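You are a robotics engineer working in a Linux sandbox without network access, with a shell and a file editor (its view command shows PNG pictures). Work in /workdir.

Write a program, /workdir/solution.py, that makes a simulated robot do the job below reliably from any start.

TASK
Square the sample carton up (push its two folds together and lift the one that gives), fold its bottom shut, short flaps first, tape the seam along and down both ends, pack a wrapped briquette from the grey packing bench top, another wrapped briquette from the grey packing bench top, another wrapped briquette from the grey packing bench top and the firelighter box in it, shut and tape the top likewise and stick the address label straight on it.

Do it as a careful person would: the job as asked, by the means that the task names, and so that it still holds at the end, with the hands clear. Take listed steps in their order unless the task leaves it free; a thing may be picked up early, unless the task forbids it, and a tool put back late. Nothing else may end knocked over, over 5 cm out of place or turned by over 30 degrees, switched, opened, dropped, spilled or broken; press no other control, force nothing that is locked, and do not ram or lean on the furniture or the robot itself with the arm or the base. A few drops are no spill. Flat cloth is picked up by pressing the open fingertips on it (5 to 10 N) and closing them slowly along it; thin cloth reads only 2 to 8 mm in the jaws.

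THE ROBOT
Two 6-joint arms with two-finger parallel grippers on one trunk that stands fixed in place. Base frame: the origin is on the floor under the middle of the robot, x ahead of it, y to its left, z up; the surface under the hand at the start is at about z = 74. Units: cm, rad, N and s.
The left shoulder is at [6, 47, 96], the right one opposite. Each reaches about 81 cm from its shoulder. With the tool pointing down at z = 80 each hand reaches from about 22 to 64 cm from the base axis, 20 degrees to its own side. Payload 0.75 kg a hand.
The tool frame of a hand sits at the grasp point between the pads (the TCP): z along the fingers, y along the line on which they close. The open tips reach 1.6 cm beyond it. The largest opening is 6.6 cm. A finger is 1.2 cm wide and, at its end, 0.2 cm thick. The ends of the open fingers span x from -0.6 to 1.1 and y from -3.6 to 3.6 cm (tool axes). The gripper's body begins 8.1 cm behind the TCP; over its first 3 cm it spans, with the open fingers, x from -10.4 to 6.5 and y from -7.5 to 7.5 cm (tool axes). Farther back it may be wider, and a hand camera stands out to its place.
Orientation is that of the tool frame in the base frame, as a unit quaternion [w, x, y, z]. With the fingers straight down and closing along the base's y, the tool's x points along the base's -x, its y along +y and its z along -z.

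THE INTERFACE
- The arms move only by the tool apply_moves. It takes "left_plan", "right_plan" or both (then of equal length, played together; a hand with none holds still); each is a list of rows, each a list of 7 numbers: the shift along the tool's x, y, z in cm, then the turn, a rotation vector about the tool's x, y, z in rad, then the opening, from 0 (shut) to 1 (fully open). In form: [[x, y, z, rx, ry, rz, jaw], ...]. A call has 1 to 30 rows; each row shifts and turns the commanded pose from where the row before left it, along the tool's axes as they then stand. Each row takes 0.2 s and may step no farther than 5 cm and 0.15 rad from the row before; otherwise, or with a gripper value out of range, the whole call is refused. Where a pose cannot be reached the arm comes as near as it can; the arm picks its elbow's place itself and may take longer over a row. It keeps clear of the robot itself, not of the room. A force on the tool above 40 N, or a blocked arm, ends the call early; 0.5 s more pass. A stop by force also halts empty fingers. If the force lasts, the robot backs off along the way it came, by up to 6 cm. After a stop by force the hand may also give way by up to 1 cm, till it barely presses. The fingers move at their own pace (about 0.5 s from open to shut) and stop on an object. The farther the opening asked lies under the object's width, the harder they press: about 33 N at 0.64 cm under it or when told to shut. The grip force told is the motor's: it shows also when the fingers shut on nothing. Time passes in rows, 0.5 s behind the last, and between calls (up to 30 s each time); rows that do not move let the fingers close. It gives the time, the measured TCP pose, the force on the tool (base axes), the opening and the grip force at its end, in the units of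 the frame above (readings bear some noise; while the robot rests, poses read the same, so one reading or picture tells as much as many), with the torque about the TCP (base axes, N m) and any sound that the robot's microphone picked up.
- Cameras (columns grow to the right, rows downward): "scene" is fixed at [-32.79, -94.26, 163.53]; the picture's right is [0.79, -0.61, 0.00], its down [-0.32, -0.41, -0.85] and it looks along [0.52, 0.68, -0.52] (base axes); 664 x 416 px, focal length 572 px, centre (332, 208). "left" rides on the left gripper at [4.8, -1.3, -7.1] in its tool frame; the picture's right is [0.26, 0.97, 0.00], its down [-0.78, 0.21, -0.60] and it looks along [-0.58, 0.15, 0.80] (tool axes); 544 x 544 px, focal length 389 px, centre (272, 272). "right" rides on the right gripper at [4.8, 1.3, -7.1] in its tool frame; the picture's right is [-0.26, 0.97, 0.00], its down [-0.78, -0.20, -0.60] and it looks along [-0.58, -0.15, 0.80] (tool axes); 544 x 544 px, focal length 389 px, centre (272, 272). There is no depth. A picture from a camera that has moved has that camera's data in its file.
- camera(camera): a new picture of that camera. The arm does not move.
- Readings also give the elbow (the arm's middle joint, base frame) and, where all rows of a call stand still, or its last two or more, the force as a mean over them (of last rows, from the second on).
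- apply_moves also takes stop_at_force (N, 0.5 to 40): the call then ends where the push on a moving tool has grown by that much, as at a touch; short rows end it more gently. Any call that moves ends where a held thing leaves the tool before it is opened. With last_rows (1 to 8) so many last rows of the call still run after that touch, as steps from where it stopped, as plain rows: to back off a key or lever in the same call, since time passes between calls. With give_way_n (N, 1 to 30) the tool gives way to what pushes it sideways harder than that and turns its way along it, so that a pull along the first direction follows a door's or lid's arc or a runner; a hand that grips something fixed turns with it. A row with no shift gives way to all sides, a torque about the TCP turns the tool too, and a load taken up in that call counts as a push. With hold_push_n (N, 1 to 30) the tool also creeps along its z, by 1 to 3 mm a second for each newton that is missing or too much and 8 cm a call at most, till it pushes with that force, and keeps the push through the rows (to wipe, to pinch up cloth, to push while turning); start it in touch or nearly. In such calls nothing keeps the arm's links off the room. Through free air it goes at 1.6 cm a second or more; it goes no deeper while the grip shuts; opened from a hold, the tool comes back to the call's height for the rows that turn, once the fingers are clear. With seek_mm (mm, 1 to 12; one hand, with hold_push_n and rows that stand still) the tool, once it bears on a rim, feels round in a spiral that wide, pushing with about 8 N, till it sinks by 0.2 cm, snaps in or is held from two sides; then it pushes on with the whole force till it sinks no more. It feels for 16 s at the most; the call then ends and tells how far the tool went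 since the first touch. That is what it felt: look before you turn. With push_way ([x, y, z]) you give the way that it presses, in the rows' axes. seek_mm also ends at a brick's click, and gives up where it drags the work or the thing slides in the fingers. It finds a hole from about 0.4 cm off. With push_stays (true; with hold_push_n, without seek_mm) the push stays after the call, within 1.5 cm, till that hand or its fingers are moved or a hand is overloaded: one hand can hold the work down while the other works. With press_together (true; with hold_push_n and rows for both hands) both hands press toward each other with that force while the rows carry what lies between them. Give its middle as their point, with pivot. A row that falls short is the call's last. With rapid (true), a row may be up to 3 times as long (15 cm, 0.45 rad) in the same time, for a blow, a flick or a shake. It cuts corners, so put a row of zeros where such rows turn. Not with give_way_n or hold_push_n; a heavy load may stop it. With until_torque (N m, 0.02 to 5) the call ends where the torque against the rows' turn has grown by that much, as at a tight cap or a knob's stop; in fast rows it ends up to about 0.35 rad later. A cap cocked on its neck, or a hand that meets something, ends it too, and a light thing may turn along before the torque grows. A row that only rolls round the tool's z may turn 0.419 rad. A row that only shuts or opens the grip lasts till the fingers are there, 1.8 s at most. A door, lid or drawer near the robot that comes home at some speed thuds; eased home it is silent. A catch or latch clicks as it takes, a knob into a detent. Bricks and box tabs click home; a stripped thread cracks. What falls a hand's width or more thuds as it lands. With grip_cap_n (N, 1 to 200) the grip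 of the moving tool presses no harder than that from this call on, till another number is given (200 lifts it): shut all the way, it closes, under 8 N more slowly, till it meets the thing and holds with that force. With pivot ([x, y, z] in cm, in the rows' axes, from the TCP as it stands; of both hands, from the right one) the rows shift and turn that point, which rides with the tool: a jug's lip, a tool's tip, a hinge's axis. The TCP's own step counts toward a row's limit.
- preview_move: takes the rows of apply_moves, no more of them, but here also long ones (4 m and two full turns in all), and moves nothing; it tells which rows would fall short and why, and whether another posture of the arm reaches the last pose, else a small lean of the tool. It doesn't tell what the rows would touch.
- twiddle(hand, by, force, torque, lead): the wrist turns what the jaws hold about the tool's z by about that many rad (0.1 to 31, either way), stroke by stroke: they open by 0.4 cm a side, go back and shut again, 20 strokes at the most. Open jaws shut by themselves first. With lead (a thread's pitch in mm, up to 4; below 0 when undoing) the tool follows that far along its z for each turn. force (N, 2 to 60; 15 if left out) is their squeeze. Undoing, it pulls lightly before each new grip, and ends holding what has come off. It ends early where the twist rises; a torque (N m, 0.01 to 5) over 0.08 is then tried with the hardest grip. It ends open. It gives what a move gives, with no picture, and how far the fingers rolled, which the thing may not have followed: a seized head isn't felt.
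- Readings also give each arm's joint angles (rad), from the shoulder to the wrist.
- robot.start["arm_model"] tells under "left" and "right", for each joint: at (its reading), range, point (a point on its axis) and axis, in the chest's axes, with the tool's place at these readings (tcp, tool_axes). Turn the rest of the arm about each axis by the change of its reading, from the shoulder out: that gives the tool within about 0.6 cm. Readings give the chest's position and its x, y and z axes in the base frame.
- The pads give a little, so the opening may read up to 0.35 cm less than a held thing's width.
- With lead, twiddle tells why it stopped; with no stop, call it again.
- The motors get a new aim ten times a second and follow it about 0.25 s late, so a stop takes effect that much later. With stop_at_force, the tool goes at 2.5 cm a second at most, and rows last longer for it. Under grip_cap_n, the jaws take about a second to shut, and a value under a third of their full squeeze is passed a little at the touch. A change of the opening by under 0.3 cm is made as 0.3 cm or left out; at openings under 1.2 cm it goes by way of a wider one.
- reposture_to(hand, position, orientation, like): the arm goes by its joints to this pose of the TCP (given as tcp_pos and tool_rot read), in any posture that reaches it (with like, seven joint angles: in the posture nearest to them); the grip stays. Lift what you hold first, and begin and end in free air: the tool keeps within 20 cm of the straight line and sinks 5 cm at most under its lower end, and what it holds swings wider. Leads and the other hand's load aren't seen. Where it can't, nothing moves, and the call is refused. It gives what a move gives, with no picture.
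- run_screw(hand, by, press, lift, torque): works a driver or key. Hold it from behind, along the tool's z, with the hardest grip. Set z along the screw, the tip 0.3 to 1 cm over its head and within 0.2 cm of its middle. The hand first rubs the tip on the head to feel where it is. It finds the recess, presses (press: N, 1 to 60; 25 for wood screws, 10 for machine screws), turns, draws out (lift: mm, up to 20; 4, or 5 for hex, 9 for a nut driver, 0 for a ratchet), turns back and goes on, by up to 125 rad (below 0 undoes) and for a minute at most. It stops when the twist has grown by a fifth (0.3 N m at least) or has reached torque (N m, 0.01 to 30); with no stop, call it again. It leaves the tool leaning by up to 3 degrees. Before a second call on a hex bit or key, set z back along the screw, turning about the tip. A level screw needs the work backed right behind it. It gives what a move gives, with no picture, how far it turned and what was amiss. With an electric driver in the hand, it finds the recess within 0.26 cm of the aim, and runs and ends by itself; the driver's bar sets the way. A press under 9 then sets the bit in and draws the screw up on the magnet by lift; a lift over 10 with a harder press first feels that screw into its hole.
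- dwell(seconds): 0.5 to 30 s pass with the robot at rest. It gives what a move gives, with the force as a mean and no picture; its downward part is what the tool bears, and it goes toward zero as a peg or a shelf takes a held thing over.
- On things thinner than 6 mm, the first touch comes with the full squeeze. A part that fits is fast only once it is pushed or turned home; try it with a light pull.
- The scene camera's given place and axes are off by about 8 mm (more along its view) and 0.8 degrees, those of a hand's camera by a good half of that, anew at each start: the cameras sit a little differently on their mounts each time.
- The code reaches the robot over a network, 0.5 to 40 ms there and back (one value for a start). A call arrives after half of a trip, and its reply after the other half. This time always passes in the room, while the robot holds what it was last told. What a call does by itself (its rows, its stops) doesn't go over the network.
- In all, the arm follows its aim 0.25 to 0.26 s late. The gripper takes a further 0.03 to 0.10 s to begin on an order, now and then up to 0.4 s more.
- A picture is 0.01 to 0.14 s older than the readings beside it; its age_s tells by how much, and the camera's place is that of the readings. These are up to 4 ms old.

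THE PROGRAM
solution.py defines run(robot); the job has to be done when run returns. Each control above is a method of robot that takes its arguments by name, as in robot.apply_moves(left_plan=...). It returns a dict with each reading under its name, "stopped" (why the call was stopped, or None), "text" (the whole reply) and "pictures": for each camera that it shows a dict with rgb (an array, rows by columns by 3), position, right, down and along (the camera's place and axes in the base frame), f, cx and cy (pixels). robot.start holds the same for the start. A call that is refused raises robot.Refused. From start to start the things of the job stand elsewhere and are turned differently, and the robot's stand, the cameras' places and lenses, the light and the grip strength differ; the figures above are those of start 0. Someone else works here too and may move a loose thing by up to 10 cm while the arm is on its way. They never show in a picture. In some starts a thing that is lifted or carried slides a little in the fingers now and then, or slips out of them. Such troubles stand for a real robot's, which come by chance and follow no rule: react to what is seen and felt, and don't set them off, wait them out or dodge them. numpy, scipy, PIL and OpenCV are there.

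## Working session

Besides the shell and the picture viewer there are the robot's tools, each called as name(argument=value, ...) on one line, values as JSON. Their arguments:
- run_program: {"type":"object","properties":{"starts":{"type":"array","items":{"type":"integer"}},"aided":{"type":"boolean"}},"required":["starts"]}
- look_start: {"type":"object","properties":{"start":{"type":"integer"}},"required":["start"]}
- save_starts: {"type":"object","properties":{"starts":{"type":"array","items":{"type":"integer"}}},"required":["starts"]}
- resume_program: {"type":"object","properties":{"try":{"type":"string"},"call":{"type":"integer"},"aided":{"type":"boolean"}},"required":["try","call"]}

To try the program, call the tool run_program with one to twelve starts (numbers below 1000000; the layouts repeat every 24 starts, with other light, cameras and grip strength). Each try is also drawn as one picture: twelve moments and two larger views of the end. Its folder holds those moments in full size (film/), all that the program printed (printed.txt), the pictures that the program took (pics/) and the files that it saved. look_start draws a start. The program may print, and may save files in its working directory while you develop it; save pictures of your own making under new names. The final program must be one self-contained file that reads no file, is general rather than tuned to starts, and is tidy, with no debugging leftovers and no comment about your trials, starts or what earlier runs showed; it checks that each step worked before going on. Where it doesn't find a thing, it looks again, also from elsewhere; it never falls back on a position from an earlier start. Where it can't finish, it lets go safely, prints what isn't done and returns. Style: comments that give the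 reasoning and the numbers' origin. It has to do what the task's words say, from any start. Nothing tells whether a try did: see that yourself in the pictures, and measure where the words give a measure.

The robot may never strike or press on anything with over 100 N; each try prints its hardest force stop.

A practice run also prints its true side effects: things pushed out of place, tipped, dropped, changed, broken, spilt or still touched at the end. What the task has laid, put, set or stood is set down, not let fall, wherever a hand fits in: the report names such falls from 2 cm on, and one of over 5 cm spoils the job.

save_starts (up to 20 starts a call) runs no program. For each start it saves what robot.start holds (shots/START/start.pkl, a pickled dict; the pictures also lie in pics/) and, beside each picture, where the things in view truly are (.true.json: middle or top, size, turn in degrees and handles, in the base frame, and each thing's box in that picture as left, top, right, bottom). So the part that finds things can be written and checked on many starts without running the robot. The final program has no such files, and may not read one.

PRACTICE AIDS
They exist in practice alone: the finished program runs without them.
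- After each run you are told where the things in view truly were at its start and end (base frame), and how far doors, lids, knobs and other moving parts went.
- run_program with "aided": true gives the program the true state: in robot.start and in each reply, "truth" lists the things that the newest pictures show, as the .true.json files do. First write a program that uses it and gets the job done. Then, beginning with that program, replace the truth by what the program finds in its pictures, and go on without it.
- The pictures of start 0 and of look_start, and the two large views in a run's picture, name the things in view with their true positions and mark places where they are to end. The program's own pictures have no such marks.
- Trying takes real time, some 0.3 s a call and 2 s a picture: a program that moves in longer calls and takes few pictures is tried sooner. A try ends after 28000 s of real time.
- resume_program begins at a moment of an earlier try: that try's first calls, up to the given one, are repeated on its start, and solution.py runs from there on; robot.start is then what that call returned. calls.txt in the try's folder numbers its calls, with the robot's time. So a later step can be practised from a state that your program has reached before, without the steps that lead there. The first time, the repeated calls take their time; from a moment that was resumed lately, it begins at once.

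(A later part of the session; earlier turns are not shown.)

```bash
cd /workdir && cat src2/j_job.py | tail -n +421
```

```text
            way = tipping_way(gun, hold, degrees, part[0] * (home.p - gun.p) + aside * Y,
                              part[1] * turn, .22 * (degrees < -90))
            off = (Aim(way[-1] + (8 + along) * way_round * way[-1].x, 3) if degrees < -90 else
                   Aim(way[-1].back(6), 5))
            return {"left": grasp_way(gun, hold) + way[1:] + [off]}

        parts = (1, 1), (.5, .5), (.8, 0), (.2, .2)  # of the way home, and of the turn
        options = list(product((3, 0, -3), (-1, 1), parts, (0, -4, 4, 8)))
        for roll in ((-97 if flipped else -58 * round(gun.y[2]), 0), (0, 15), (0, 30), (0, 45)):
            with contextlib.suppress(Trouble):
                way = self.plan("roll it", options, partial(ways, *roll), .4, -.5,
                                ignore=("tape gun",), touch=("bench",))["left"]
                break
        else:
            raise Trouble("the fallen tape gun is out of reach")
        self.begin({"left": way})
        self.go(rest=2, left=way[1])
        self.grip("left", 0)
        self.go(step=1, turn=.05, left=way[2:-1])
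        self.grip("left", way[-1].gap)
        self.go(step=1, left=way[-1])
        self.note("tape gun", way[-2] @ way[1].pose.inv() @ gun)

    def seek_gun(self):
        """The gun's pose after a fall, or None. On its tape roll it may have run a long way."""
        last, views = self.things.get("tape gun", self.gun_home) @ (7, 0, 0), []
        round_carton = self.spot @ vec((14, -16, 0), (26, 4, 0), (-4, -20, 0))
        for p in (last, self.gun_home.p, *round_carton):
            views += [self.look("left", p, p + eye) for eye in ((-10, -8, 38), (-14, 8, 34))]
            merit, _, gun = max((kind.likeliest(views, self.free_cells("tape gun", 0))
                                 for kind in FALLEN_GUNS), key=lambda match: match[0])
            if merit > .8:
                return gun
        return None

    def see_gun(self):
        """Find the gun. If it has fallen, first roll it to where it can be taken up again."""
        for _ in range(6 * self.gun_fell):
            gun = self.seek_gun()
            if not gun:
                break
            self.note("tape gun", gun)
            with contextlib.suppress(Trouble):
                self.gun_fell = not (gun.z[2] > .5 and self.gun_hold(gun))
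            if not self.gun_fell:
                break
            self.roll_gun(gun)
        self.see("tape gun", "left")

    def pick_gun(self, aside=0):
        """Take the gun up, to be laid down later at its own place or so far to the left of it."""
        self.see_gun()
        self.pick("left", "tape gun", self.gun_hold(self.things["tape gun"]))
        place = self.gun_home + aside * Y
        self.held["left"] = "tape gun", self.gun_hold(place), place

    def return_gun(self):
        """See that the gun lies at its own place, even if it has slipped on the way."""
        for _ in range(3):
            if "left" in self.held:
                self.put("left", self.held["left"][2])
            self.see_gun()
            if apart(self.things["tape gun"], self.gun_home) < 3.5:
                return
            self.pick_gun()
        raise Trouble("the tape gun does not come to lie at its place")

    def take_gun(self, legs):
        """Hold the gun over the seam. Gives its pose in the hand, as the other hand sees it."""
        if "left" not in self.held:
            self.pick_gun()
        lid, in_hand = self.carton.lid, GUN_HOLD.pose.inv()
        self.begin({"left": gun_way(lid, in_hand, sum(legs, READY) + AWAY)})
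        self.go(left=gun_way(lid, in_hand, READY))
        view = self.look("right", lid @ (10, 0, 16), lid @ (-26, -3, 17))
        self.check_hold("left")
        view.mask(load=False)
        in_hand = fit_held_gun(view, self.where("left"), in_hand)
        if not in_hand:
            self.gun_swings = True
            raise Trouble("the tape gun has turned in the fingers")
        self.burden("left", "tape gun", Aim(in_hand.inv()))
        return in_hand

    def roll_tape(self, in_hand, legs):
        """Roll the tape along the legs and down the far wall, cut it, and lift both hands off."""
        lid, pressing = self.carton.lid, ()

        def roll(*track, rest=0, times=1):
            track = [(*point[:3], *np.multiply(times, point[3:])) for point in track]
            self.go(step=.7, rest=rest, left=gun_way(lid, in_hand, track))
            self.check_hold("left")

        def drop():
            """How far the roller is under its aim. Pressing on a wall twists the gun and pries a
            weak grip open; the roller then sinks by 11 times what the pads part."""
            return self.lag("left")[2] + 11 * (self.opening("left") - TAPE_GUN.width)

        for leg in legs:
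            (along, up, *how), least = leg[0], 1.5 if pressing and drop() > 1.2 else 1
            for times in (least, least + .4, 2.2):  # tape that has stuck is heard to unroll
                if times > least:
                    roll(leg[0], *pressing, times=0)
                roll(*pressing * 2, leg[0], times=times)
                if not pressing or "rip" in self.heard:
                    break
            if up < 0:  # the tape tears if it leaves the wall over 2 cm before the edge
                roll((along, up + np.clip(drop() - .6, 0, 2.2), *how), times=times)
            roll(*leg[1:], rest=2)
            # The hand's lag tells where the card really is, and 1 cm makes 4 N.
            pressing, normal = leg[-1:], lid.x if leg[-1][1] else Z
            lid = lid - normal * np.clip(self.lag("left") @ normal, -.8, .8)
        roll((END, -4, *pressing[0][2:]))
        # Too low, the tape roll would meet the carton's edge before the blade cuts.
        up = min(TAIL + drop(), -4)
        roll((END, up, *pressing[0][2:]))
        # Tilting the gun back brings its blade onto the tape, at about 42 degrees.
        for tilt in range(53, 30, -3):
            roll((END, up, tilt, -3, 0))
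            if "snap" in self.heard:
                break
        roll(*AWAY, rest=3)
        self.go(step=1, right=[self.aim("right") + up * Z - back * lid.x
                               for up, back in ((0, 0), (1.5, 0), (6, 2.5))])

    def tack(self, end):
        """One hand cannot hold the flaps shut and keep out of the gun's lane as well. So a first
        piece of tape, over the seam's far half, holds them for the long one."""
        self.stand(end)
        in_hand = self.take_gun(TACK)
        self.hold_seam()
        self.roll_tape(in_hand, TACK)
        self.see_carton()
        if min(self.carton.flaps[end][::2]) < 80:
            raise Trouble("the tape does not hold the flaps")

    def tape(self, end):
        """One strip up the near wall, along the whole seam and down the far wall."""
        self.stand(end)
        in_hand = self.take_gun(STRIP)
        self.hold_side()
        self.roll_tape(in_hand, STRIP)
        self.attempt("put the tape gun back", self.return_gun)
        views, lid = self.see_carton(), self.carton.lid
        for aside in (0, 6, None):  # a finger may hide an end
            if taped(views, lid):
                return
            if aside is not None:
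                views += [self.look(hand, lid @ (14 * side, aside, -7),
                                    lid @ (25 * side, 7 * side, 15))
                          for hand, side in zip(HANDS, (1, -1))]
        raise Trouble("the tape is not all along the seam and down both ends")

    # -- packing

    def pack(self, n):
        """Only the left hand reaches into the carton; the right lays out for it what is too far."""
        waiting = [name for name in (GOODS[:3] if n < 3 else GOODS) if name not in self.packed]
        name = max(waiting, key=lambda name: self.things[name].p[1] if name in self.things else -99)
        self.stand(TOP)
        for fallen in waiting:  # what slipped from the hand over the carton has landed in it
            pose = self.things.get(fallen)
            if pose and (abs(self.carton.lid.inv() @ pose.p) < (10, 6, 11)).all():
                self.note(fallen, None)
                return self.packed.append(fallen)
        ways = partial(packing_ways, self.carton.lid, n)
        # Inside the carton the gripper's mount has to lean out over a long wall.
        rooms = [self.roomiest([(hold, 90), (hold, -90)], ways, 1, -.3, poke=("bench", "carton"))
                 for hold in all_holds(name, ((20, 3), (15, 2.5), (20, 2.5), (15, 2)), [0])]
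        options = [option for _, option in sorted(rooms, key=lambda found: -found[0]) if option]

        def first_fit(pose):
            return next((how for how in options if self.fits("left", name, pose, how[0])), None)

        self.see(name, self.nearer_hand(name))
        if not first_fit(self.things[name]):
            self.shift(name, (place for place in self.places(name, vec(29, 0, 0), [])
                              if first_fit(place - .7 * Y) and first_fit(place + .7 * Y)))
            self.see(name, "left")
        if not first_fit(self.things[name]):
            raise Trouble(f"the left hand cannot take the {name}")
        hold, way_round = first_fit(self.things[name])
        way = ways(hold, way_round)["left"]
        self.pick("left", name, hold)
        self.begin({"left": way})
        for aim in way[1:]:
            self.go(step=1, turn=.05, left=aim)
            if self.lag("left")[2] < -.7:  # it has come to rest on something that has rolled there
                break
        self.check_hold("left")
        self.packed.append(name)
        self.let_go("left", .8)
        self.go(step=1, left=[self.aim("left").back(4), way[0].pose])
        self.note_carton(self.carton)

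    # -- the label

    def labelling_ways(self):
        """A hand, and its ways to peel the label off and to lay it on; None if there is no room."""
        label, lid = self.things["label"], self.carton.lid

        def clear(hand, way, thing, bend):
            room, paths = self.rate({hand: way}, touch=(thing,))
            return room > .25 and abs(paths[hand][:, 4]).min() >= bend

        # A nearly straight wrist steers the label less surely, so it is second choice.
        for bend, swing, hand, way_round in product((.15, 0), (0, 20, -20, 35, -35), HANDS[::-1],
                                                    (-1, 1)):
            peeling = peeling_way(label, way_round, swing)
            if clear(hand, peeling, "label", bend):
                # The leaflet shows it lengthwise on one long flap; this keeps 1 cm to the edge.
                for turn, across in product((0, 180), (3, -3)):
                    laying = laying_way(lid @ flat((0, across), turn, 0), way_round, swing)
                    if clear(hand, laying, "carton", bend):
                        return hand, peeling, laying
        return None

    def push_aside(self):
        """Push the shut carton along its seam till it no longer stands before the label."""
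        carton, lid = self.carton, self.carton.lid
        for off in range(6, 21, 2):
            self.note_carton(carton.moved((off - 1) * lid.x, 0))
            if self.labelling_ways():
                break
        self.note_carton(carton)

        def ways(hand, degrees):
            R = lean(lid.x, degrees)
            stages = (-2.5, 2), (-2.5, -5), (off, -5), (off - 3, -5), (off - 3, 2)
            return {hand: [Aim(placed(R, TOE, lid @ (on - LENGTH / 2, 0, up)), OPEN)
                           for on, up in stages]}

        pushing = self.plan("push the carton aside", product(HANDS, (25, 40)), ways, .5,
                            ignore=("carton",))
        self.begin(pushing)
        self.note_carton(carton.moved(off * lid.x, 0), carton)
        self.go(step=.7, **{hand: way[1:] for hand, way in pushing.items()})
        self.see_carton()

    def peel_label(self):
        self.see("label", self.nearer_hand("label"))
        if not self.labelling_ways():
            self.push_aside()
        if not self.labelling_ways():
            raise Trouble("there is no room to take the label")
        hand, way, laying = self.labelling_ways()
        self.begin({hand: way})
        self.go(step=.7, rest=2, **{hand: way[1]})
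        self.grip(hand, 0)
        self.burden(hand, "label", Aim(self.things["label"].inv() @ way[1].pose))
        self.laying, self.label_taken = (hand, way, laying), True
        self.go(step=.5, **{hand: way[2:]})

    def lay_label(self):
        hand, _, way = self.laying
        self.begin({hand: way})
        self.go(step=.5, rest=2, **{hand: way[1:-3]})
        self.burden(hand)
        self.laying = None
        self.go(rest=3, **{hand: way[-3]})
        self.go(step=.5, **{hand: way[-2:]})

    def stuck_label(self):
        """The label's pose on the carton, or None if it is not there."""
        lid, views = self.carton.lid, []
        for eye in ((0, 8, 25), (8, 3, 31)):
            views.append(self.look("left", lid.p, lid @ eye))
            label = STUCK_LABEL.find(views, norm((MAP - lid.p)[..., :2]) < 8)
            if label:
                return label
        return None

    def label(self):
        self.see_carton()
        if not (self.laying or self.label_taken and self.stuck_label()):
            self.peel_label()
        if self.laying:
            self.lay_label()
        label = self.stuck_label()
        if not label:
            raise Trouble("the label is not to be seen on the carton")
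        self.press_on(label)

    def check_label(self):
        self.see_carton()
        label = self.stuck_label()
        if not label or abs(label.x @ self.carton.lid.y) > sin(8):
            raise Trouble("the label does not lie straight on the carton")

    def press_on(self, label):
        """Dab the label all over with 12 N, from its middle outward so that it lies flat."""
        spots = (0, 0), (0, 5.4), (2.3, 2), (4.6, 5.4), (-2.3, 2), (-4.6, 5.4)  # along, opening
        dab = (2.5, 0), (.5, 0), (.5, 12), (.5, 12), (.5, 12), (.5, 0), (2.5, 0)  # up, force

        def ways(turn):
            R = lean(turn * label.x, 0)
            return {"left": [Aim(placed(R, BALL, label @ (along, 0, up)), gap, -force * Z)
                             for along, gap in spots for up, force in dab]}

        chosen = self.plan("press the label on", [(1,), (-1,)], ways, touch=("carton",))
        self.follow(chosen, step=.7)

    # -- the whole

    def steps(self):
        def shut(end, name):
            return [(f"fold the {name}'s short flaps", self.fold_short, end),
                    (f"fold the {name}'s long flaps", self.fold_long, end),
                    (f"tack the {name} shut", self.tack, end), (f"tape the {name}", self.tape, end)]

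        return [("find the things", self.survey), ("make room", self.make_room),
                ("square the carton", self.square), *shut(BOTTOM, "bottom"),
                ("turn the carton over and open its top", self.open_top),
                *[(f"pack the {name}", self.pack, n) for n, name in enumerate(GOODS)],
                *shut(TOP, "top"), ("stick the label on", self.label),
                ("have it straight", self.check_label)]

    def finish(self):
        self.recover()
        if self.laying:  # a label that could not be laid on goes back to its feeder
            hand, peeling, _ = self.laying
            self.follow({hand: peeling[::-1]}, step=.5)
            self.burden(hand)
            self.laying = None
        for hand in HANDS:
            self.park(hand)

    def attempt(self, what, step, *args):
        """Whether a step worked. After each failure the hands are freed and it begins anew."""
        for failures in range(ATTEMPTS):
            self.slack = min(.4 * failures, 1)  # the hull is about that much larger than the hand
            try:
                step(*args)
                return True
            except (Trouble, self.robot.Refused, ValueError) as trouble:  # the last: a fit failed
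                print(f"Trying to {what}: {trouble}.")
                with contextlib.suppress(Trouble, self.robot.Refused):
                    self.recover()
        return False


def run(robot):
    """Do the steps in their order. Whatever happens, end with the gun back and the hands clear."""
    job = Job(robot)
    steps = job.steps()
    while steps and job.attempt(*steps[0]):
        del steps[0]
    tidying = [("put the tape gun back", job.return_gun)] if job.gun_home else []
    tidying.append(("get the hands clear", job.finish))
    steps += [step for step in tidying if not job.attempt(*step)]
    if steps:
        print("Not done: " + "; ".join(step[0] for step in steps) + ".")
    else:
        print("The carton is packed, taped and labelled.")
```

```bash
cd /workdir && cat src2/i_hand.py src2/c_bot.py
```

```text
# ----------------------------------------------------------------------------------------------
# Picking things up and setting them down
# ----------------------------------------------------------------------------------------------

def holds(degrees, along, roll, gap):
    """Aims on a briquette or the box, both ways round: leaning along it, off its middle, rolled."""
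    return [Aim(Pose(R=about(X, roll)) @ Pose((side * along, 0, .7), lean(side * X, degrees)), gap)
            for side in (1, -1)]


def all_holds(name, leans, rolls):
    """Where the fully open jaws have no room, 1.4 cm more than the thing's width must do."""
    return [hold for gap in (OPEN, KINDS[name].width + 1.4) for roll in rolls for grasp in leans
            for hold in holds(*grasp, roll, gap)]


def twisted(hold, degrees):
    return Aim(hold.pose @ Pose(R=about(Z, degrees)), hold.gap)


def grasp_way(pose, hold):
    return [Aim((pose @ hold.pose).back(off), hold.gap) for off in (7, 0)]


class Handler(Looker):
    """Grasps and carries the loose things, and gets the hands free again after trouble."""

    def __init__(self, robot):
        super().__init__(robot)
        self.held = {}  # for each hand that holds a thing: its name, the hold, where it came from
        self.gun_fell = False
        self.gun_swings = False  # whether the grip has proved too weak to lift the gun level

    def burden(self, hand, name=None, hold=None):
        """Count a thing in with a hand's hull, or with no name take it off."""
        spheres = np.zeros((0, 4)) if name is None else KINDS[name].spheres
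        centres = (hold.pose if hold else Pose()).inv() @ spheres[:, :3]
        self.arms[hand].load = np.column_stack([centres, spheres[:, 3]])
        self.arms[hand].steepest = 40 if name == "tape gun" and self.gun_swings else 90

    def fits(self, hand, name, pose, hold, room=.4):
        """Whether the hand has room to take a thing at this pose, or to let go of it."""
        ways = {hand: grasp_way(pose, hold)}
        return self.rate(ways, room, ignore=(name,), poke=("bench",))[0] > room

    def grips(self, hand):
        width = KINDS[self.held[hand][0]].width  # a box that has fallen on its side is 2.9 cm wide
        most = OPEN if len(self.arms[hand].load) else width + .7  # once lifted, it may pry the jaws
        return min(width, 2.9) - .7 < self.opening(hand) < most

    def check_hold(self, hand):
        if not self.grips(hand):
            raise Trouble(f"the {self.held[hand][0]} is not in the hand")

    def lifting_way(self, name, pose, hold):
        """In a weak grip the gun is tipped first: its weight then bears on one pad."""
        def tipped_first(degrees, aside, turn):
            way = tipping_way(pose, hold, degrees, aside * Y, turn)
            return {"left": way + [way[-1] + 10 * Z]}

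        if name == "tape gun" and self.gun_swings:
            return self.plan("tip the tape gun", product((65, -65), (0, 4, -4, 8), (0, 25, -25)),
                             tipped_first, 1, -1, touch=("bench",))["left"]
        return grasp_way(pose, Aim(hold.pose))[::-1]

    def pick(self, hand, name, hold):
        """Lift a thing, after a last look from 7 cm off: it may have been moved meanwhile."""
        kind, pose = KINDS[name], self.things[name]
        self.begin({hand: grasp_way(pose, hold)})
        self.wait(.5)
        now, share = kind.refine([self.shoot(hand)], pose.p, bearing(pose.x))
        if share < .3 or norm(now.p - pose.p) > 2.2:
            raise Trouble(f"the {name} is no longer where it was")
        self.go(step=1.5, rest=2, **{hand: grasp_way(now, hold)})
        self.held[hand] = name, hold, now
        self.grip(hand, 0)
        self.check_hold(hand)
        self.note(name, None)
        # Lifted level, the gun swings round in a grip of under 27 N.
        self.gun_swings |= name == "tape gun" and self.reply["left_gripper_force"] < 27
        self.burden(hand, name, hold)
        self.go(step=1, **{hand: self.lifting_way(name, now, hold)})
        self.check_hold(hand)

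    def let_go(self, hand, spare):
        """Open by just so much, lest a finger push the thing or its neighbours."""
        name = self.held.pop(hand)[0]
        self.burden(hand)
        self.grip(hand, min(KINDS[name].width + spare, OPEN))

    def put(self, hand, pose):
        name, hold, _ = self.held[hand]
        self.follow({hand: self.lifting_way(name, pose + .1 * Z, hold)[::-1]}, step=1.2, rest=2)
        self.check_hold(hand)
        self.let_go(hand, 1.4)
        self.note(name, pose)
        self.go(**{hand: self.aim(hand).back(7)})

    def places(self, name, near, keep_out):
        """Free places for a thing, the nearest first, well inside the bench since it may roll."""
        free = self.usable & (MAP[..., 0] > self.front + 2.5)
        free &= away_from(self.boxes(name) + keep_out, 4.6)
        cells = MAP[::3, ::3][(free & (MAP[..., 0] > self.front + 6))[::3, ::3]]
        for p in cells[np.argsort(norm(cells - near * vec(1, 1, 0)))]:
            for degrees in (-30, 0, -60, 30):
                ends = p + np.outer((-1, 1), 4 * heading(degrees))
                ends = np.int32((ends - MAP[0, 0]) / CELL + .5)
                if (ends[:, :2] < free.shape).all() and free[ends[:, 0], ends[:, 1]].all():
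                    yield flat(p, degrees, KINDS[name].z)

    def shift(self, name, places):
        """Move a thing to the first of the places at which one of the hands can set it down."""
        options = all_holds(name, ((0, 0), (15, 0), (30, 0), (15, -3), (15, 3)),
                            (0, 10, -10, 20, -20, 30, -30))
        now = self.things[name]
        for room in (.5, .1, -.3):  # the hull is a little larger than the hand
            grasps = [(hand, hold) for hand in HANDS for hold in islice(
                (hold for hold in options if self.fits(hand, name, now, hold, room)), 6)]
            if grasps:
                break
        for place in places if grasps else ():
            for (hand, hold), pose in product(grasps, (place, place @ Pose(R=about(Z, 180)))):
                reach = norm((pose.p - self.arms[hand].shoulder)[:2])
                if reach < 58 and self.fits(hand, name, pose, hold, room):
                    self.pick(hand, name, hold)
                    return self.put(hand, pose)
        raise Trouble(f"there is no room to move the {name}")

    def nearer_hand(self, name):
        return "left" if name in self.things and self.things[name].p[1] > 0 else "right"

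    def recover(self):
        """After trouble: stop pressing, put back what is held, and get the hands clear."""
        slipped = "left the tool" in str(self.reply.get("stopped"))
        for hand in HANDS:
            self.settle(hand)
        for hand, (name, hold, origin) in list(self.held.items()):
            if self.grips(hand) and not slipped:
                self.put(hand, origin)
            else:  # it will be looked for under the hand
                lost = self.where(hand) @ hold.pose.inv()
                self.note(name, flat(lost.p, bearing(lost.x), origin.p[2]))
                self.gun_fell |= name == "tape gun"
                self.let_go(hand, OPEN)
        for hand in HANDS:
            self.retreat(hand)


# ----------------------------------------------------------------------------------------------
# Both arms: checked moves among the known things
# ----------------------------------------------------------------------------------------------

# The robot's own plate (front edge and top triangulated from hand pictures), the arms' feet on
# it, and the camera pole.
PLATE = 17.7
ROBOT_BODY = [block(Pose(), (-30, -62, 70), (PLATE, 62, 83.6)),
              *[block(Pose(), (-2, 39 * side, 83), (14, 55 * side, 93)) for side in (1, -1)],
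              *[block(Pose(), (1, 42 * side, 93), (11, 52 * side, 101)) for side in (1, -1)],
              block(Pose(), (-30, -8, 83), (-6, 8, 170))]


class Mover:
    """Moves the arms. `world` holds, by name, the boxes that they have to keep clear of."""

    def __init__(self, robot):
        self.robot, self.reply = robot, robot.start
        self.arms = {hand: Arm(hand) for hand in HANDS}
        self.world = {"bench": [block(Pose(), (0, -150, 0), (150, 150, BENCH))],
                      "robot": ROBOT_BODY}
        self.heard = ""  # the sounds of the last move
        self.slack = 0  # how much less room than usual will do, once a step has failed
        self.random = np.random.default_rng(0)

    # -- readings

    def joints(self, hand):
        return np.delete(np.array(self.reply[hand + "_joint angles"], float), 2)

    def where(self, hand):
        return self.arms[hand].tool(self.joints(hand))

    def aim(self, hand):
        return self.arms[hand].tool()

    def opening(self, hand):
        return self.reply[hand + "_finger_gap"]

    # -- commands

    def settle(self, hand, q=None, push=np.zeros(6)):
        """Send the arm to q (or where it is) by an absolute command, so that its aim is known."""
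        arm = self.arms[hand]
        q = self.joints(hand) if q is None else q
        command = q - arm.sag(q, push)
        pose = arm.tool(command, true=False)
        x, y, z, w = Rotation.from_matrix(pose.R).as_quat()
        with contextlib.suppress(self.robot.Refused):  # then it is as near there as it can come
            self.reply = self.robot.reposture_to(hand=hand, position=pose.p.tolist(),
                                                 orientation=[w, x, y, z],
                                                 like=np.insert(command, 2, 0).tolist())
        arm.q, arm.push, arm.sent, arm.trend = q, push, pose, np.zeros(6)

    def play(self, paths, rest=0):
        """Run {hand: (joint rows, gaps, pushes)} and then `rest` still rows."""
        first, count = 0, max(len(path[0]) for path in paths.values()) + rest
        self.heard = ""
        while first < count:
            plans = {}
            for hand, (Q, gaps, pushes) in paths.items():
                arm, rows = self.arms[hand], []
                for i in np.minimum(np.arange(first, min(first + 30, count)), len(Q) - 1):
                    arm.trend = np.clip(arm.trend + (Q[i] - arm.q) / .003, -1, 1)
                    arm.q, arm.gap, arm.push = Q[i], float(gaps[i]), pushes[i]
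                    command = arm.q - arm.sag(arm.q, arm.push) + DEAD_BAND * arm.trend
                    pose = arm.tool(command, true=False)
                    row, arm.sent = arm.sent.inv() @ pose, pose
                    rows.append([*row.p.tolist(), *rotvec(row.R).tolist(), arm.gap / OPEN])
                plans[hand + "_plan"] = rows
            self.reply = self.robot.apply_moves(**plans)
            self.heard += str(self.reply.get("heard", ""))
            if self.reply["stopped"]:
                for hand, arm in self.arms.items():  # a stop makes both aim where they stand
                    arm.q, arm.push = self.joints(hand), np.zeros(6)
                    arm.sent = arm.tool(arm.q - arm.sag(arm.q), true=False)
                raise Trouble(self.reply["stopped"])
            # The robot gives up on a row that rolls a nearly straight wrist. Going there by the
            # joints gets past it.
            short = [re.search(r"\d+", str(note)) for key, note in self.reply.items()
                     if "out of reach" in key]
            first += int(short[0].group()) + 1 if short else 30
            for hand, (Q, _, pushes) in paths.items() if short else ():
                i = min(first, len(Q)) - 1
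                self.settle(hand, Q[i], pushes[i])

    def aims(self, hand, way):
        """A way may be a pose, an aim or a list of them; a gap holds till the next is given."""
        gap, full = self.arms[hand].gap, []
        for point in way if isinstance(way, list) else [way]:
            point = copy.copy(point) if isinstance(point, Aim) else Aim(point)
            gap = point.gap = gap if point.gap is None else point.gap
            full.append(point)
        return full

    def go(self, step=2.0, turn=0.1, rest=0, **ways):
        """Move in straight lines through the given aims, `step` cm and `turn` rad a row."""
        for hand, way in ways.items():
            ways[hand] = self.aims(hand, self.aim(hand)) + self.aims(hand, way)
            ways[hand][0].push = self.arms[hand].push
        paths, cuts = {}, 1
        for hand, (P, R, gaps, pushes) in interpolate(ways, step, turn).items():
            Q = self.arms[hand].solve(P, R, self.arms[hand].q[3])
            if joint_room(Q[1:]) < -0.1:  # in small steps a straight wrist may still wind itself up
                Q = self.arms[hand].solve(P, R, self.arms[hand].q[3], straight=.3)
            if joint_room(Q[1:]) < -0.2:
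                raise Trouble(f"the {hand} arm cannot reach along its way")
            paths[hand] = np.clip(Q, JOINT_LOW + .01, JOINT_HIGH - .01), gaps, pushes
            cuts = np.maximum(cuts, np.ceil(np.abs(np.diff(Q, axis=0)).max(1) / .2))
        times = np.r_[0, np.cumsum(cuts)]  # no joint is to turn by more than 0.2 rad in a row
        self.play({hand: [interp1d(times, column, axis=0)(np.arange(1, times[-1] + 1))
                          for column in path] for hand, path in paths.items()}, rest)

    def grip(self, hand, gap):
        arm = self.arms[hand]
        self.play({hand: ([arm.q], [gap], [arm.push])}, rest=3)
        return self.opening(hand)

    def lag(self, hand):
        """How far the hand stays behind its aim: the only sure sense of touch these arms have."""
        return self.aim(hand).p - self.where(hand).p

    def needed_force(self, hand, most):
        """The force that the hand should be told to exert, to make good most of its lag."""
        arm = self.arms[hand]
        unloaded = arm.q + arm.sag(arm.q)
        give = [arm.tool(unloaded - arm.sag(arm.q, np.r_[newton, 0, 0, 0])).p - arm.tool().p
                for newton in (X, Y, Z)]
        # 0.15 cm/N is added, so that friction does not call for much force where the arm is stiff.
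        force = arm.push[:3] + .8 * np.linalg.solve(give + .15 * np.eye(3), self.lag(hand))
        return force * most / max(norm(force), most)

    # -- planning

    def hull(self, hand, Q=None, gaps=None):
        arm = self.arms[hand]
        gaps = self.opening(hand) if gaps is None or len(arm.load) else gaps
        return arm.spheres(arm.q if Q is None else Q, gaps)

    def clearance(self, hull, other=None, touch=(), poke=(), ignore=()):
        """For each row, the room round an arm.

        Fingers and load may meet the things in `touch`, the fingertips alone those in `poke`.
        """
        centres, radii = hull
        room, n = np.full(len(centres), 99.0), np.arange(len(radii))
        for name, boxes in self.world.items():
            if name not in ignore:
                part = ((n >= FINGERS) & (n < ARM) if name in touch else
                        (n != 0) & (n != len(FINGER)) if name in poke else n)
                wide = radii + 1.7 * (name == "robot") * (n < ARM)  # it keeps that far from itself
                gaps = box_distance(centres[:, part], boxes) - wide[part]
                room = np.minimum(room, gaps.min(1))
        if other is not None:
            apart = norm(centres[:, :, None] - other[0][:, None]) - radii[:, None] - other[1]
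            room = np.minimum(room, apart.min((1, 2)) - 1)  # the robot keeps about 1 cm itself
        return room

    def rate(self, ways, beat=-99.0, **kinds):
        """Least room (cm) along ways that are played together, and the joint angles along them.

        A joint's room counts as 1 cm for each 0.05 rad. Of equally good postures the one nearer
        to the present one wins. Ways that cannot `beat` a given room are not looked at in full.
        """
        rows = interpolate({hand: self.aims(hand, way) for hand, way in ways.items()}, 2.5, .2)
        room, paths = 99.0, {}
        for hand, (P, R, *_) in rows.items():
            arm = self.arms[hand]
            both = [arm.solve(P, R, flip=flip) for flip in (1, -1)]
            paths[hand] = max(both,
                              key=lambda Q: min(joint_room(Q), .2) - .003 * norm(Q[0] - arm.q))
            room = min(room, 20 * joint_room(paths[hand]), wrist_room(paths[hand]))
        other = None
        for hand, Q in paths.items():
            if room > beat:
                hull = self.hull(hand, Q, rows[hand][2])
                room, other = min(room, self.clearance(hull, other, **kinds).min()), hull
        return room, paths

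    def roomiest(self, options, make, enough=1.5, need=0.0, **kinds):
        """The first option whose ways, make(*option), have enough room, or else the roomiest.

        Gives the room and the option, which is None if none has what is needed.
        """
        most, best = need, None
        for option in options:
            room = self.rate(make(*option), beat=most, **kinds)[0]
            if room > most:
                most, best = room, option
            if room >= enough:
                break
        return most, best

    def choose(self, what, options, make, enough=1.5, need=0.0, **kinds):
        best = self.roomiest(options, make, enough, need - self.slack, **kinds)[1]
        if best is None:
            raise Trouble(f"there is no room to {what}")
        return best

    def plan(self, what, options, make, *limits, **kinds):
        return make(*self.choose(what, options, make, *limits, **kinds))

    @contextlib.contextmanager
    def keeping_out(self, *boxes):
        self.world["kept free"] = list(boxes)
        try:
            yield
        finally:
            del self.world["kept free"]

    def choose_pair(self, what, options, make, enough=1.5, need=0.0, **kinds):
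        """An option for each hand's way, make(hand, *option), such that the two go together."""
        options = list(options)
        good = [sorted(options, key=lambda o: -min(enough, self.rate({hand: make(hand, *o)}, need,
                                                                     **kinds)[0]))[:5]
                for hand in HANDS]
        pair = self.choose(what, product(*good),
                           lambda *two: {hand: make(hand, *o) for hand, o in zip(HANDS, two)},
                           enough, need, **kinds)
        return dict(zip(HANDS, pair))

    def route(self, hand, goal, gap, margin):
        """Postures from here to the goal, joined by clear straight lines in joint space."""
        arm, other = self.arms[hand], self.hull(OTHER[hand])
        start = arm.q
        ends = np.array([start, goal])
        tight = self.clearance(self.hull(hand, ends, gap), other) - .15
        steepest = min(-sin(arm.steepest), *arm.chain(ends)[1][:, 2, 2] - .05) - .001

        def clear(a, b):
            Q = np.linspace(a, b, int(norm((b - a) * vec(55, 55, 45, 18, 25, 14)) / 2) + 2)
            # The robot is given poses, so it cannot be told to roll a straight wrist.
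            if np.abs(Q[:, 4]).min() < .15 and abs(b[3] - a[3]) > abs(b[4] - a[4]) + .05:
                return False
            if arm.chain(Q)[1][:, 2, 2].min() < steepest:
                return False
            # Near its ends a route need only be as clear as they are.
            need = np.minimum(margin, (tight + 4 * norm(Q[:, None] - ends)).min(1))
            return bool((self.clearance(self.hull(hand, Q, gap), other) >= need).all())

        if clear(start, goal):
            return [start, goal]
        trees = [[start]], [[goal]]  # each entry is a route from that tree's root
        for n in range(500):
            # Detours begin small and lean upward (shoulder back), where the free air is.
            spread = min(1, .15 + n / 100)
            via = start + self.random.uniform() * (goal - start)
            via += spread * self.random.normal((0, -.4, -.2, 0, 0, 0), (.4, .35, .4, .8, .7, .8))
            via = np.clip(via, JOINT_LOW + vec(1.2, .5, .5, .1, .1, .1), JOINT_HIGH - .1)
            joined = []
            for tree in trees:
                for branch in sorted(tree, key=lambda b: norm(b[-1] - via) + .2 * len(b))[:2]:
                    if clear(branch[-1], via):
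                        tree.append(branch + [via])
                        joined.append(branch)
                        break
            if len(joined) == 2:
                points, k = joined[0] + [via] + joined[1][::-1], 1
                while k < len(points) - 1:
                    if clear(points[k - 1], points[k + 1]):
                        del points[k]
                    else:
                        k += 1
                return points
        return None

    def travel(self, hand, goal, gap=None):
        """Go through free air to a posture, easing in and out so that the arm does not swing."""
        arm = self.arms[hand]
        gap = arm.gap if gap is None else gap
        margin = 4.5 if len(arm.load) else 2.5  # a load may have turned in the fingers
        route, rows = partial(self.route, hand, goal, max(gap, self.opening(hand))), []
        points = route(margin) or route(1)
        if not points:
            raise Trouble(f"the {hand} arm finds no clear way")
            P, R = arm.chain(np.linspace(a, b, 21))[:2]
            turn = Rotation.from_matrix(R[:-1].transpose(0, 2, 1) @ R[1:]).magnitude().max()
            n = max(20 * norm(np.diff(P, axis=0)).max() / 4, 20 * turn / .125,
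                    np.abs(b - a).max() / .15)  # within a row's 5 cm and 0.15 rad
            steps = np.r_[.4, np.ones(math.ceil(max(n - .8, 0))), .4]
            rows += [a + (b - a) * t for t in np.cumsum(steps) / steps.sum()]
        self.play({hand: (rows, [gap] * len(rows), np.zeros((len(rows), 6)))})
        if np.abs(self.joints(hand) - goal).max() > .05:
            self.settle(hand, goal)

    def retreat(self, hand):
        """Draw a hand straight out of a tight place, the way that gains most room."""
        here, other = self.aim(hand), self.hull(OTHER[hand])
        if self.clearance(self.hull(hand), other)[0] < 1:
            def gain(shift):
                path = self.arms[hand].solve(here.p + np.outer((.2, .5, 1), shift),
                                             np.array([here.R] * 3), self.arms[hand].q[3])
                room = self.clearance(self.hull(hand, path), other)
                return np.minimum(room, 2).sum() + min(0, 200 * joint_room(path))

            ways = [-here.z, Z, Z - here.z, self.arms[hand].shoulder - here.p]
            ways += [Z + heading(b) for b in range(0, 360, 60)]
            self.go(**{hand: here + max(5 * unit(ways), key=gain)})

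    def park(self, hand):
        self.retreat(hand)
        self.travel(hand, vec(.25, -.3, 1.75, 0, 1.65, 0))  # high up, before its own shoulder

    def begin(self, ways):
        """Bring the hands to the first poses of their ways. An idle hand makes way."""
        paths = self.rate(ways, beat=99)[1]

        def room(hand):
            path = paths[hand] if len(ways) == 1 else paths[hand][0]
            return self.clearance(self.hull(hand, path), self.hull(OTHER[hand]),
                                  ignore=self.world).min()

        for n, hand in enumerate(sorted(ways, key=room, reverse=True)):
            if n == 0 and room(hand) < 4 and not self.arms[OTHER[hand]].push.any():
                self.park(OTHER[hand])
            self.retreat(hand)
            self.travel(hand, paths[hand][0], self.aims(hand, ways[hand])[0].gap)

    def follow(self, ways, **how):
        self.begin(ways)
        self.go(**{hand: way[1:] for hand, way in ways.items()}, **how)

    def wait(self, seconds):
        self.reply = self.robot.dwell(seconds=seconds)
```

```bash
cd /workdir && cat src2/h_ways.py src2/g_look.py
```

```text
# ----------------------------------------------------------------------------------------------
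# Ways of the hands on the carton. All angles are in degrees.
# ----------------------------------------------------------------------------------------------

BALL = FINGER[0, :3] * vec(1, 0, 1)  # the middle of the shut fingertips' round end
TOE, HEEL = vec(-.3, 0, 1.6), vec(.8, 0, 1.6)  # the tips' edges; the heel is on the camera's side


def lean(toward, degrees):
    """Tool axes with the fingers leaning from straight down, and the camera underneath."""
    return axes(toward * sin(degrees) - Z * cos(degrees), y=np.cross(Z, toward))


def poke(point, toward, degrees, roll, force=(0, 0, 0)):
    """The aim that has the shut fingertips at a point.

    Hard presses are made with the tips edge-on: pressed flatwise, a thin tip catches in the card.
    """
    return Aim(placed(lean(heading(toward), degrees) @ about(Z, roll), BALL, point), 0, force)


def squaring_ways(carton, right_lean):
    """Each hand sets both fingertips against a fold; the right fold is the one that gives.

    The fingers taper by 20 degrees. Leaning by more, the left ones bear on the lower layer of card
    and leave the upper one free to rise. The creases keep only a little over half of a bend, so
    the carton is then rocked onto its lower crease and pushed on to its stop at 135 degrees.
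    Each stage is the skew, then (along, up, lean) for each hand.
    """
    def rocked(skew, rock, left, right, spare=.2):
        rise = skew - rock
        return (skew, (LENGTH * (cos(rock) - .5) + spare, LENGTH * sin(rock) + .2, left),
                (-LENGTH / 2 - WIDTH * cos(rise) - spare, WIDTH * sin(rise) - .7, right))

    fold, up = LENGTH / 2 + WIDTH / 2 * cos(carton.skew), max(WIDTH * sin(carton.skew) - .7, -.2)
    stop = (fold + .6, -.15, 0)
    stages = [(180, (fold + .9, 5, 0), (-fold - 1.2, up + 5, 0)), (180, stop, (-fold - 1.2, up, 0)),
              (5, stop, (-16, -.2, 0)), (20, stop, (-14.9, 6, 0)), (36, stop, (-13.9, 9.5, 0)),
              rocked(53, 12, 30, 18), rocked(80, 26, 40, 22), rocked(100, 34, 48, 28),
              rocked(116, 38, 48, 35), rocked(126, 41, 50, 40),
              *[rocked(90 + rock, rock, 52, 45) for rock in (44, 51, 41, 25)],
              rocked(100, 10, 50, 40), rocked(92, 2, 50, 40, 2.5), rocked(98, 8, 50, 40, 4)]
    stages = [stage for stage in stages if stage[0] > 1.3 * carton.skew]
    if carton.skew > 40:  # half open already: it has to be squeezed before it can be rocked
        stages.insert(2, rocked(carton.skew + 12, 0, 30, 18))
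    middle, x = flat(carton.pose.p, 0).p + .35 * Z, carton.pose.x
    return {hand: [Aim(placed(lean(-side * x, max(tilt, first)), TOE,
                              middle + along * x + up * Z), OPEN)
                   for along, up, tilt in (stage[side] for stage in stages)]
            for hand, side, first in zip(HANDS, (1, -1), (23, right_lean))}


def turning_way(carton, goal, degrees, higher, hand, askew, first, last):
    """One hand's part in lifting the carton between its short walls and rolling it to `goal`.

    The open fingertips press with 10 N, enough for the packed carton's 4.5 N. They stand `askew`
    round from the walls' level, and rock on the wall from the `first` slope to the `last`, which
    keeps the hand above the bench at both ends.
    """
    side, start, up = 1 if hand == "left" else -1, carton.pose, about(X, askew) @ Z
    rest, outline = rotvec(goal.R @ (start.R @ about(X, degrees)).T), carton.at(Pose()).points()

    def hold(pose, t, out=0.0, force=0):
        slope = first + (last - first) * t
        R = axes(-side * X * cos(slope) - up * sin(slope), x=-up)
        on_wall = placed(R, TOE if slope > 0 else HEEL, side * (LENGTH / 2 + BOARD + out) * X)
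        return Aim(pose @ on_wall, OPEN, -side * force * pose.x)

    way = [hold(start, 0, 2.5), hold(start, 0), hold(start, 0, force=10)]
    for t in np.linspace(0, 1, max(abs(degrees) // 15, 2) + 1):
        pose = Pose(start.p + (goal.p - start.p) * t,
                    rot(rest * t) @ start.R @ about(X, degrees * t))
        lift = BENCH + 1.7 - (pose @ outline)[:, 2].min()
        if abs(degrees) > 90:  # the gripper's mount swings through underneath
            lift = max(lift, BENCH + 14 * min(1, 1.5 - t) - pose.p[2])
        way.append(hold(pose + (lift + higher * sin(180 * t)) * Z, t, force=10))
    return way + [hold(goal, 1, force=10), hold(goal, 1), hold(goal, 1, 2.5)]


def short_flap_way(carton, i, most, roll):
    """Push a short flap in, halfway up, and follow it back. The hand steepens as the flap dips."""
    inward = bearing(carton.wall(i)[0].y)
    way = [poke(carton.flap(carton.up, i, a) @ (0, -.8, 4), inward,
                np.interp(a, (0, most), (50, 151 - most)), roll)
           for a in (-25, 0, 20, 45, 70, 90, 101, most, 101, 90, 70, 50)]
    return way + [way[-1].pose.back(4) + 3 * Z]


def crease_way(carton, i, way_round, stages):
    """The jaws astride a short wall, the inner one on its flap. Stages: (inward, up, opening).

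    Leaning by 11 degrees lifts the gripper's mount over the long flap.
    """
    frame = carton.wall(i)[0]
    R = axes(-Z, y=way_round * frame.y) @ about(Y, -11)
    crease = frame.p + SHORT_HINGE * Z - 1.6 * unit(R[:, 0] * vec(1, 1, 0))
    return [Aim(placed(R, (TOE + HEEL) / 2, crease + inward * frame.y + up * Z), gap)
            for inward, up, gap in stages]


def hook(carton, i, way, degrees, slant, roll, force=0):
    """The shut fingers lie over a long flap's edge to draw it in (way 1) or out (-1).

    They meet an upright flap with their slope, so that part of the force goes down into the bench
    and the light carton does not slide. `slant` turns them in that slope's plane.
    """
    ahead, bent = way * carton.wall(i)[0].y, way * degrees
    slope = min(np.interp(bent, (-24, 0, 50, 90), (20, 38, 38, 22)), 38 if way > 0 else 25)
    tilt, between = slope - 20, max(slope - bent, 0)  # the fingers taper by 20 degrees
    R = about(ahead * cos(slope) - Z * sin(slope), slant) @ lean(-ahead, tilt) @ about(Z, roll)
    flap = carton.flap(carton.up, i, degrees)
    off = .65 + (FLAP - 5.8) * math.tan(math.radians(min(between, 52)))
    point = flap @ (0, -BOARD / 2 - way * off, 5.8) - 5.5 * carton.pose.x  # where both hands reach
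    normal = way * flap.y * cos(between) - flap.z * sin(between)
    return Aim(placed(R, BALL, point), 0, force * normal)


def hook_way(carton, i, goal, slant, roll):
    now, way = carton.flaps[carton.up][i], np.sign(goal)
    aims = [hook(carton, i, way, a, slant, roll) for a in np.linspace(now, goal, 9)]
    behind = aims[0].pose - 1.8 * way * carton.wall(i)[0].y
    return [Aim(behind + 4 * Z, 0), behind, *aims, aims[-1].pose + 8 * Z]


def pinch_way(carton, i, degrees, height, roll):
    """The jaws take a long flap, across from where `hook` meets the other, and press it down."""
    flap, x = carton.flap(carton.up, i), carton.pose.x
    R = axes(x * sin(degrees) - flap.z * cos(degrees), y=np.cross(flap.z, x)) @ about(Z, roll)
    return [Aim(placed(R, BALL, flap @ (0, -BOARD / 2, height + up) - 5.5 * x), gap, -force * Z)
            for up, gap, force in ((5, 4, 0), (0, 4, 0), (0, 4, 0), *[(0, 0, 0)] * 4, (0, 0, 20))]


def packing_ways(lid, n, hold, way_round):
    """The goods go side by side across the floor, which leaves the short flaps room to dip.

    Upright, the gripper's rail fits only over the middle 6 cm. So the two ends are filled first,
    with the hand rolled. Stages: (along, up from the bench, roll).
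    """
    along, up, roll = ((7.8, 3.2, 33), (-7.8, 3.2, -33), (3.1, 2.6, 8), (-2.4, 2.3, -4))[n]
    part = .7 if n < 2 else 1
    stages = [(part * along, 20, part * roll), (part * along, up + 3.6, part * roll),
              *[(along, up + more, roll) for more in (2.4, 1.2, 0)]]
    poses = [Pose((along, 0, up - 2 * LID), about(Y, -roll) @ about(Z, way_round))
             for along, up, roll in stages]
    return {"left": [Aim(lid @ pose @ hold.pose, 0) for pose in poses]}


# The gun is held across the handle, next to its head, which is as near as the fingers get to its
# weight (3.5 N). The roller's radius is 1.15 cm.
GUN_HOLD = Aim(Pose((6, 0, 1), lean(-X, -3)), 5.5)
GUN_ROLLER, GUN_MIDDLE = vec(23.1, -3.7, 0), vec(11.5, 1, 0)
# The roller's tracks, as (along the seam, above its height on the lid, the gun's tilt ahead, force
# along, force up). Tape sticks from about 5 N on. Unrolling it makes the roller trail by over 1 cm,
# so it is lifted well past each edge before it presses again. Each leg ends with such a new press.
END = LENGTH / 2 + BOARD + 1.15
READY = ((9, 7, 28, 0, 0),)
TO_FAR_WALL = ((10, 0, 15, 1.5, -7), (13.5, 0, 18, 1.5, -2), (14.5, .5, 30, 1, 0),
               (14, .5, 72, 1, 0), (13.6, -2.9, 75, 0, -1), (END, -2.9, 75, 0, -1),
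               (END, -2.9, 75, -5.5, -1))
TO_MIDDLE = ((8, 3.5, 35, 0, 0), (-1, 4, 25, 0, 0), (-1, 0, 25, 0, 0), (-1, 0, 25, 0, -7))
TO_NEAR_WALL = ((8, 3.5, 35, 0, 0), (0, 4, 25, 0, 0), (-13, 5, -5, 0, 0), (-14.7, 4, -35, 0, 0),
                (-14.2, -6.1, -35, 0, 0), (-END, -6.1, -35, 0, 0), (-END, -6.1, -35, 6.5, 0))
TO_LID = ((-END, -1.6, -35, 6.5, 1), (-12.6, -1.6, -35, 0, 1), (-12.8, 1.6, -20, 0, 1),
          (-9.3, 1.3, 5, 1, 0), (-9.3, 0, 5, 1, 0), (-9.3, 0, 5, 1, -7))
TACK, STRIP = (TO_MIDDLE, TO_FAR_WALL), (TO_NEAR_WALL, TO_LID, TO_FAR_WALL)
TAIL = -5.9  # the roller's height that gives the leaflet's 5 cm of tape down the far wall
AWAY = ((16, TAIL, 45, 0, 0), (20, 9, 45, 0, 0))


def tipping_way(gun, hold, degrees, shift, turn, slope=0):
    """Roll the gun about its handle while the bench bears its head, and slide and turn it."""
    level = rotvec(axes(heading(bearing(gun.x)) - slope * Z, x=Z) @ axes(gun.x, x=Z).T)
    way = []
    for t in np.linspace(0, 1, 7):
        R = about(Z, t * turn) @ rot(t * level) @ gun.R @ about(X, t * degrees)
        way.append(resting(Pose(gun.p + t * shift, R)) @ hold.pose)
    return way


def gun_way(lid, in_hand, track):
    """The hand's way for a track of the roller; in_hand is the gun's pose in the tool frame."""
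    way = []
    for along, up, tilt, push, lift in track:
        roller = lid @ (along, 0, up + 1.15)
        gun = placed(about(lid.y, tilt) @ axes(lid.y, x=-Z), GUN_ROLLER, roller)
        tool = gun @ in_hand.inv()
        aim = Aim(tool, 0, push * lid.x + lift * Z, in_hand @ GUN_ROLLER)
        aim.push += Aim(tool, 0, 3.5 * Z, in_hand @ GUN_MIDDLE).push
        # The pads twist by 3.5 degrees for each N m.
        aim.pose = tool.turned(about(lid.y, .035 * aim.push[3:] @ lid.y), tool.p)
        way.append(aim)
    return way


def nip(label, way_round, swing, along=0.0, up=0.0, slope=20, gap=None):
    """The fingertips above and below a label's pose, 1 cm in from its end.

    `swing` turns the hand in the plane of its pads, which makes no difference to the label.
    """
    R = axes(label.x * cos(slope) - Z * sin(slope), y=way_round * Z) @ about(Y, way_round * swing)
    return Aim(placed(R, (TOE + HEEL) / 2, label @ (along - 4.7, 0, up)), gap)


def peeling_way(*how):
    return [nip(*how, -2.5, 1.1, 24, 3), nip(*how, 0, 0, 23),
            *[nip(*how, *at, gap=0) for at in ((0, 2.5), (-1, 4), (-3, 6), (-5, 9))]]


def laying_way(*how):
    """The label hangs by 34 degrees, so its far end sticks first; the hand swings round that."""
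    return [*[nip(*how, *at, gap=0) for at in
              ((1.7, 10), (1.7, 6.5), (1.5, 5), (.7, 3.5, 22), (.2, 2, 25), (0, 1, 27))],
            *[nip(*how, *at, 27, 1.2) for at in ((0, 1.3), (-5.3, 1.3), (-6, 5))]]


# ----------------------------------------------------------------------------------------------
# Looking for the things
# ----------------------------------------------------------------------------------------------

def camera_pose(picture):
    return Pose(picture["position"], axes(picture["along"], x=picture["right"]))


class Looker(Mover):
    """Takes the hand cameras to where they see a thing, and keeps the known world up to date."""

    def __init__(self, robot):
        super().__init__(robot)
        self.things = {}  # the poses of the loose things on the bench
        self.front = self.usable = None  # the bench's front edge, and its free part on the map
        self.carton = None
        self.carton_was = []  # what else the carton may be like, if the last move of it failed

    def shoot(self, hand):
        arm, other = self.arms[hand], OTHER[hand]
        picture = self.robot.camera(camera=hand)["pictures"][hand]
        # The picture's own pose is newer than the last move's readings.
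        read = camera_pose(picture) @ arm.mount.inv()
        q = Arm(hand).solve(read.p[None], read.R[None], self.joints(hand)[3])[0]
        return View(picture, arm, q, self.opening(hand), self.hull(other, self.joints(other)))

    def viewpoint(self, hand, at, eye, roll):
        """The open hand's pose that shows `at` above the picture's middle, clear of the fingers."""
        arm = self.arms[hand]
        sight = axes(arm.camera.z - .2 * arm.camera.y, x=X)
        R = axes(at - eye, x=unit(arm.shoulder - eye) - Z) @ about(Z, roll) @ sight.T
        return {hand: [Aim(placed(R, arm.camera.p, eye), OPEN)]}

    def look(self, hand, at, eye):
        """A picture of a place from `eye`, or from as near to that as there is room."""
        easy = vec(28, 25 * self.arms[hand].side, 114)

        def way(part, roll):
            return self.viewpoint(hand, at, eye + part * (easy - eye), roll)

        options = product((0, .15, .3, .5, .75, 1), (0, 35, -35, 70, -70))
        self.begin(way(*self.choose("look", options, way, enough=2.5)))
        self.wait(.5)
        return self.shoot(hand)

    def overview(self, x=37):
        """Pictures of the whole bench from above."""
        return [self.look(hand, vec(x, y, BENCH), vec(x - 9, eye, 115))
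                for hand, y, eye in (("left", 62, 53), ("left", 34, 35), ("left", 8, 14),
                                     ("right", 0, -7), ("right", -20, -24), ("right", -40, -41))]

    def circle(self, hand, at):
        """Pictures of a place from seven postures that differ as much as the room allows."""
        postures, chosen, views = [], [self.arms[hand].q], []
        self.park(OTHER[hand])
        for eye in self.random.uniform((19, -30, 98), (55, 60, 122), (600, 3)):
            if 27 < norm(eye - at) < 55 and unit(eye - at)[2] > .5:
                roll = self.random.uniform(-150, 150)
                room, paths = self.rate(self.viewpoint(hand, at, eye, roll), 3)
                postures += list(paths[hand]) if room > 3 else []
        for _ in range(min(7, len(postures))):
            apart = norm((np.array(postures)[:, None] - chosen) * vec(2, 2, 2, 1, 1.5, .6))
            chosen.append(postures[apart.min(1).argmax()])
        del chosen[0]
        while chosen:
            with contextlib.suppress(Trouble):  # one posture less does no harm
                self.travel(hand, chosen.pop(norm(chosen - self.arms[hand].q).argmin()))
                self.wait(.5)
                views.append(self.shoot(hand))
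        return views

    def survey(self):
        """Calibrate the arms on the flat carton, and find everything."""
        # Till more is known, keep above all that may stand on the bench and before the leaflet.
        self.world["room"] = [block(Pose(), (x, y, 0), (150, 150, z)) for x, y, z in
                              ((0, -150, 88), (56, -150, 102), (75, -150, 200), (-50, 68, 200))]
        for hand in HANDS:
            if self.arms[hand].mount is None:
                mount = self.where(hand).inv() @ camera_pose(self.robot.start["pictures"][hand])
                self.arms[hand].mount = self.arms[hand].camera = mount
        for hand in HANDS:
            self.settle(hand)
        self.park("right")
        views = self.overview(37 + self.random.uniform(-2, 2))
        for arm in self.arms.values():  # the bench makes up the bluer half of these pictures
            tones = np.hstack([view.tones()[:2, view.free > 0] for view in views
                               if view.arm is arm])
            arm.cast = np.median(tones[:, tones[0] < np.median(tones[0])], axis=1)
        guess = find_flat_carton(views)
        for hand in HANDS[::-1]:
            views += self.circle(hand, vec(guess[0], guess[1], BENCH))
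        self.note_carton(calibrate(list(self.arms.values()), views, guess))
        self.front, self.usable, fixed = find_room(views)
        self.world.update(fixed)
        for name in KINDS:
            self.note(name, KINDS[name].find(views, self.free_cells(name)))
        for name in KINDS:
            if name not in self.things:
                self.seek(name)

    def note(self, name, pose):
        """Record where a thing lies on the bench, or with None that it is not there."""
        self.things.pop(name, None)
        self.world.pop(name, None)
        if pose is not None:
            self.things[name], self.world[name] = pose, KINDS[name].blocks(pose)

    def note_carton(self, carton, *instead):
        self.carton, self.carton_was, self.world["carton"] = carton, list(instead), carton.panels()

    def boxes(self, *but):
        return [box for name, boxes in self.world.items() if name not in ("bench", *but)
                for box in boxes]

    def free_cells(self, name, distance=1.5):
        return self.usable & away_from(self.boxes(name), distance)

    def seek(self, name):
        """Look for a thing all over the bench, then from other places."""
        for x in (40, 32):
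            self.note(name, KINDS[name].find(self.overview(x), self.free_cells(name)))
            if name in self.things:
                return
        raise Trouble(f"the {name} is not to be seen")

    def see(self, name, hand):
        """Look at a thing again: it may have rolled, or someone may have moved it."""
        for height, radius in ((27, 13), (41, 24)) if name in self.things else ():
            p = self.things[name].p
            view = self.look(hand, p, p + height * Z + 8 * unit(self.arms[hand].shoulder - p))
            near = norm((MAP - p)[..., :2]) < radius
            pose = KINDS[name].find([view], self.free_cells(name) & near)
            if pose is not None:
                return self.note(name, pose)
        return self.seek(name)

    def see_carton(self):
        """Look at the carton from both ends, and from higher up if it is not as expected."""
        lid, views, guesses = self.carton.lid, [], [self.carton] + self.carton_was
        busy = [hand for hand, arm in self.arms.items() if len(arm.load) or arm.push.any()]
        higher = 12 * (self.carton.skew < 9)  # flat, it takes up more of the picture

        def refit(guess):
            return fit_carton(views, swing_flaps(views, fit_carton(views, guess)[0]))

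        for enough, *eyes in ((.7, (-28, -6, 17), (24, 11, 19)), (.5, (-26, 4, 30), (8, 14, 34))):
            views += [self.look(hand, self.carton.pose.p, lid @ eye + higher * Z)
                      for hand, eye in zip(HANDS[::-1], eyes) if hand not in busy]
            for view in views:  # the wooden bench has the colour of card
                view.leave_out_right_of(MAP[self.usable, 1].min())
            fits = [refit(guess) for guess in guesses]
            if max(share for _, share in fits) < .7:
                fits += [refit(place_carton(views, guess)) for guess in guesses]
            carton, share = max(fits, key=lambda found: found[1] + .3 * shows_tape(views, found[0]))
            if share > enough:
                self.note_carton(carton)
                return views
        raise Trouble("the carton is not to be made out")
```

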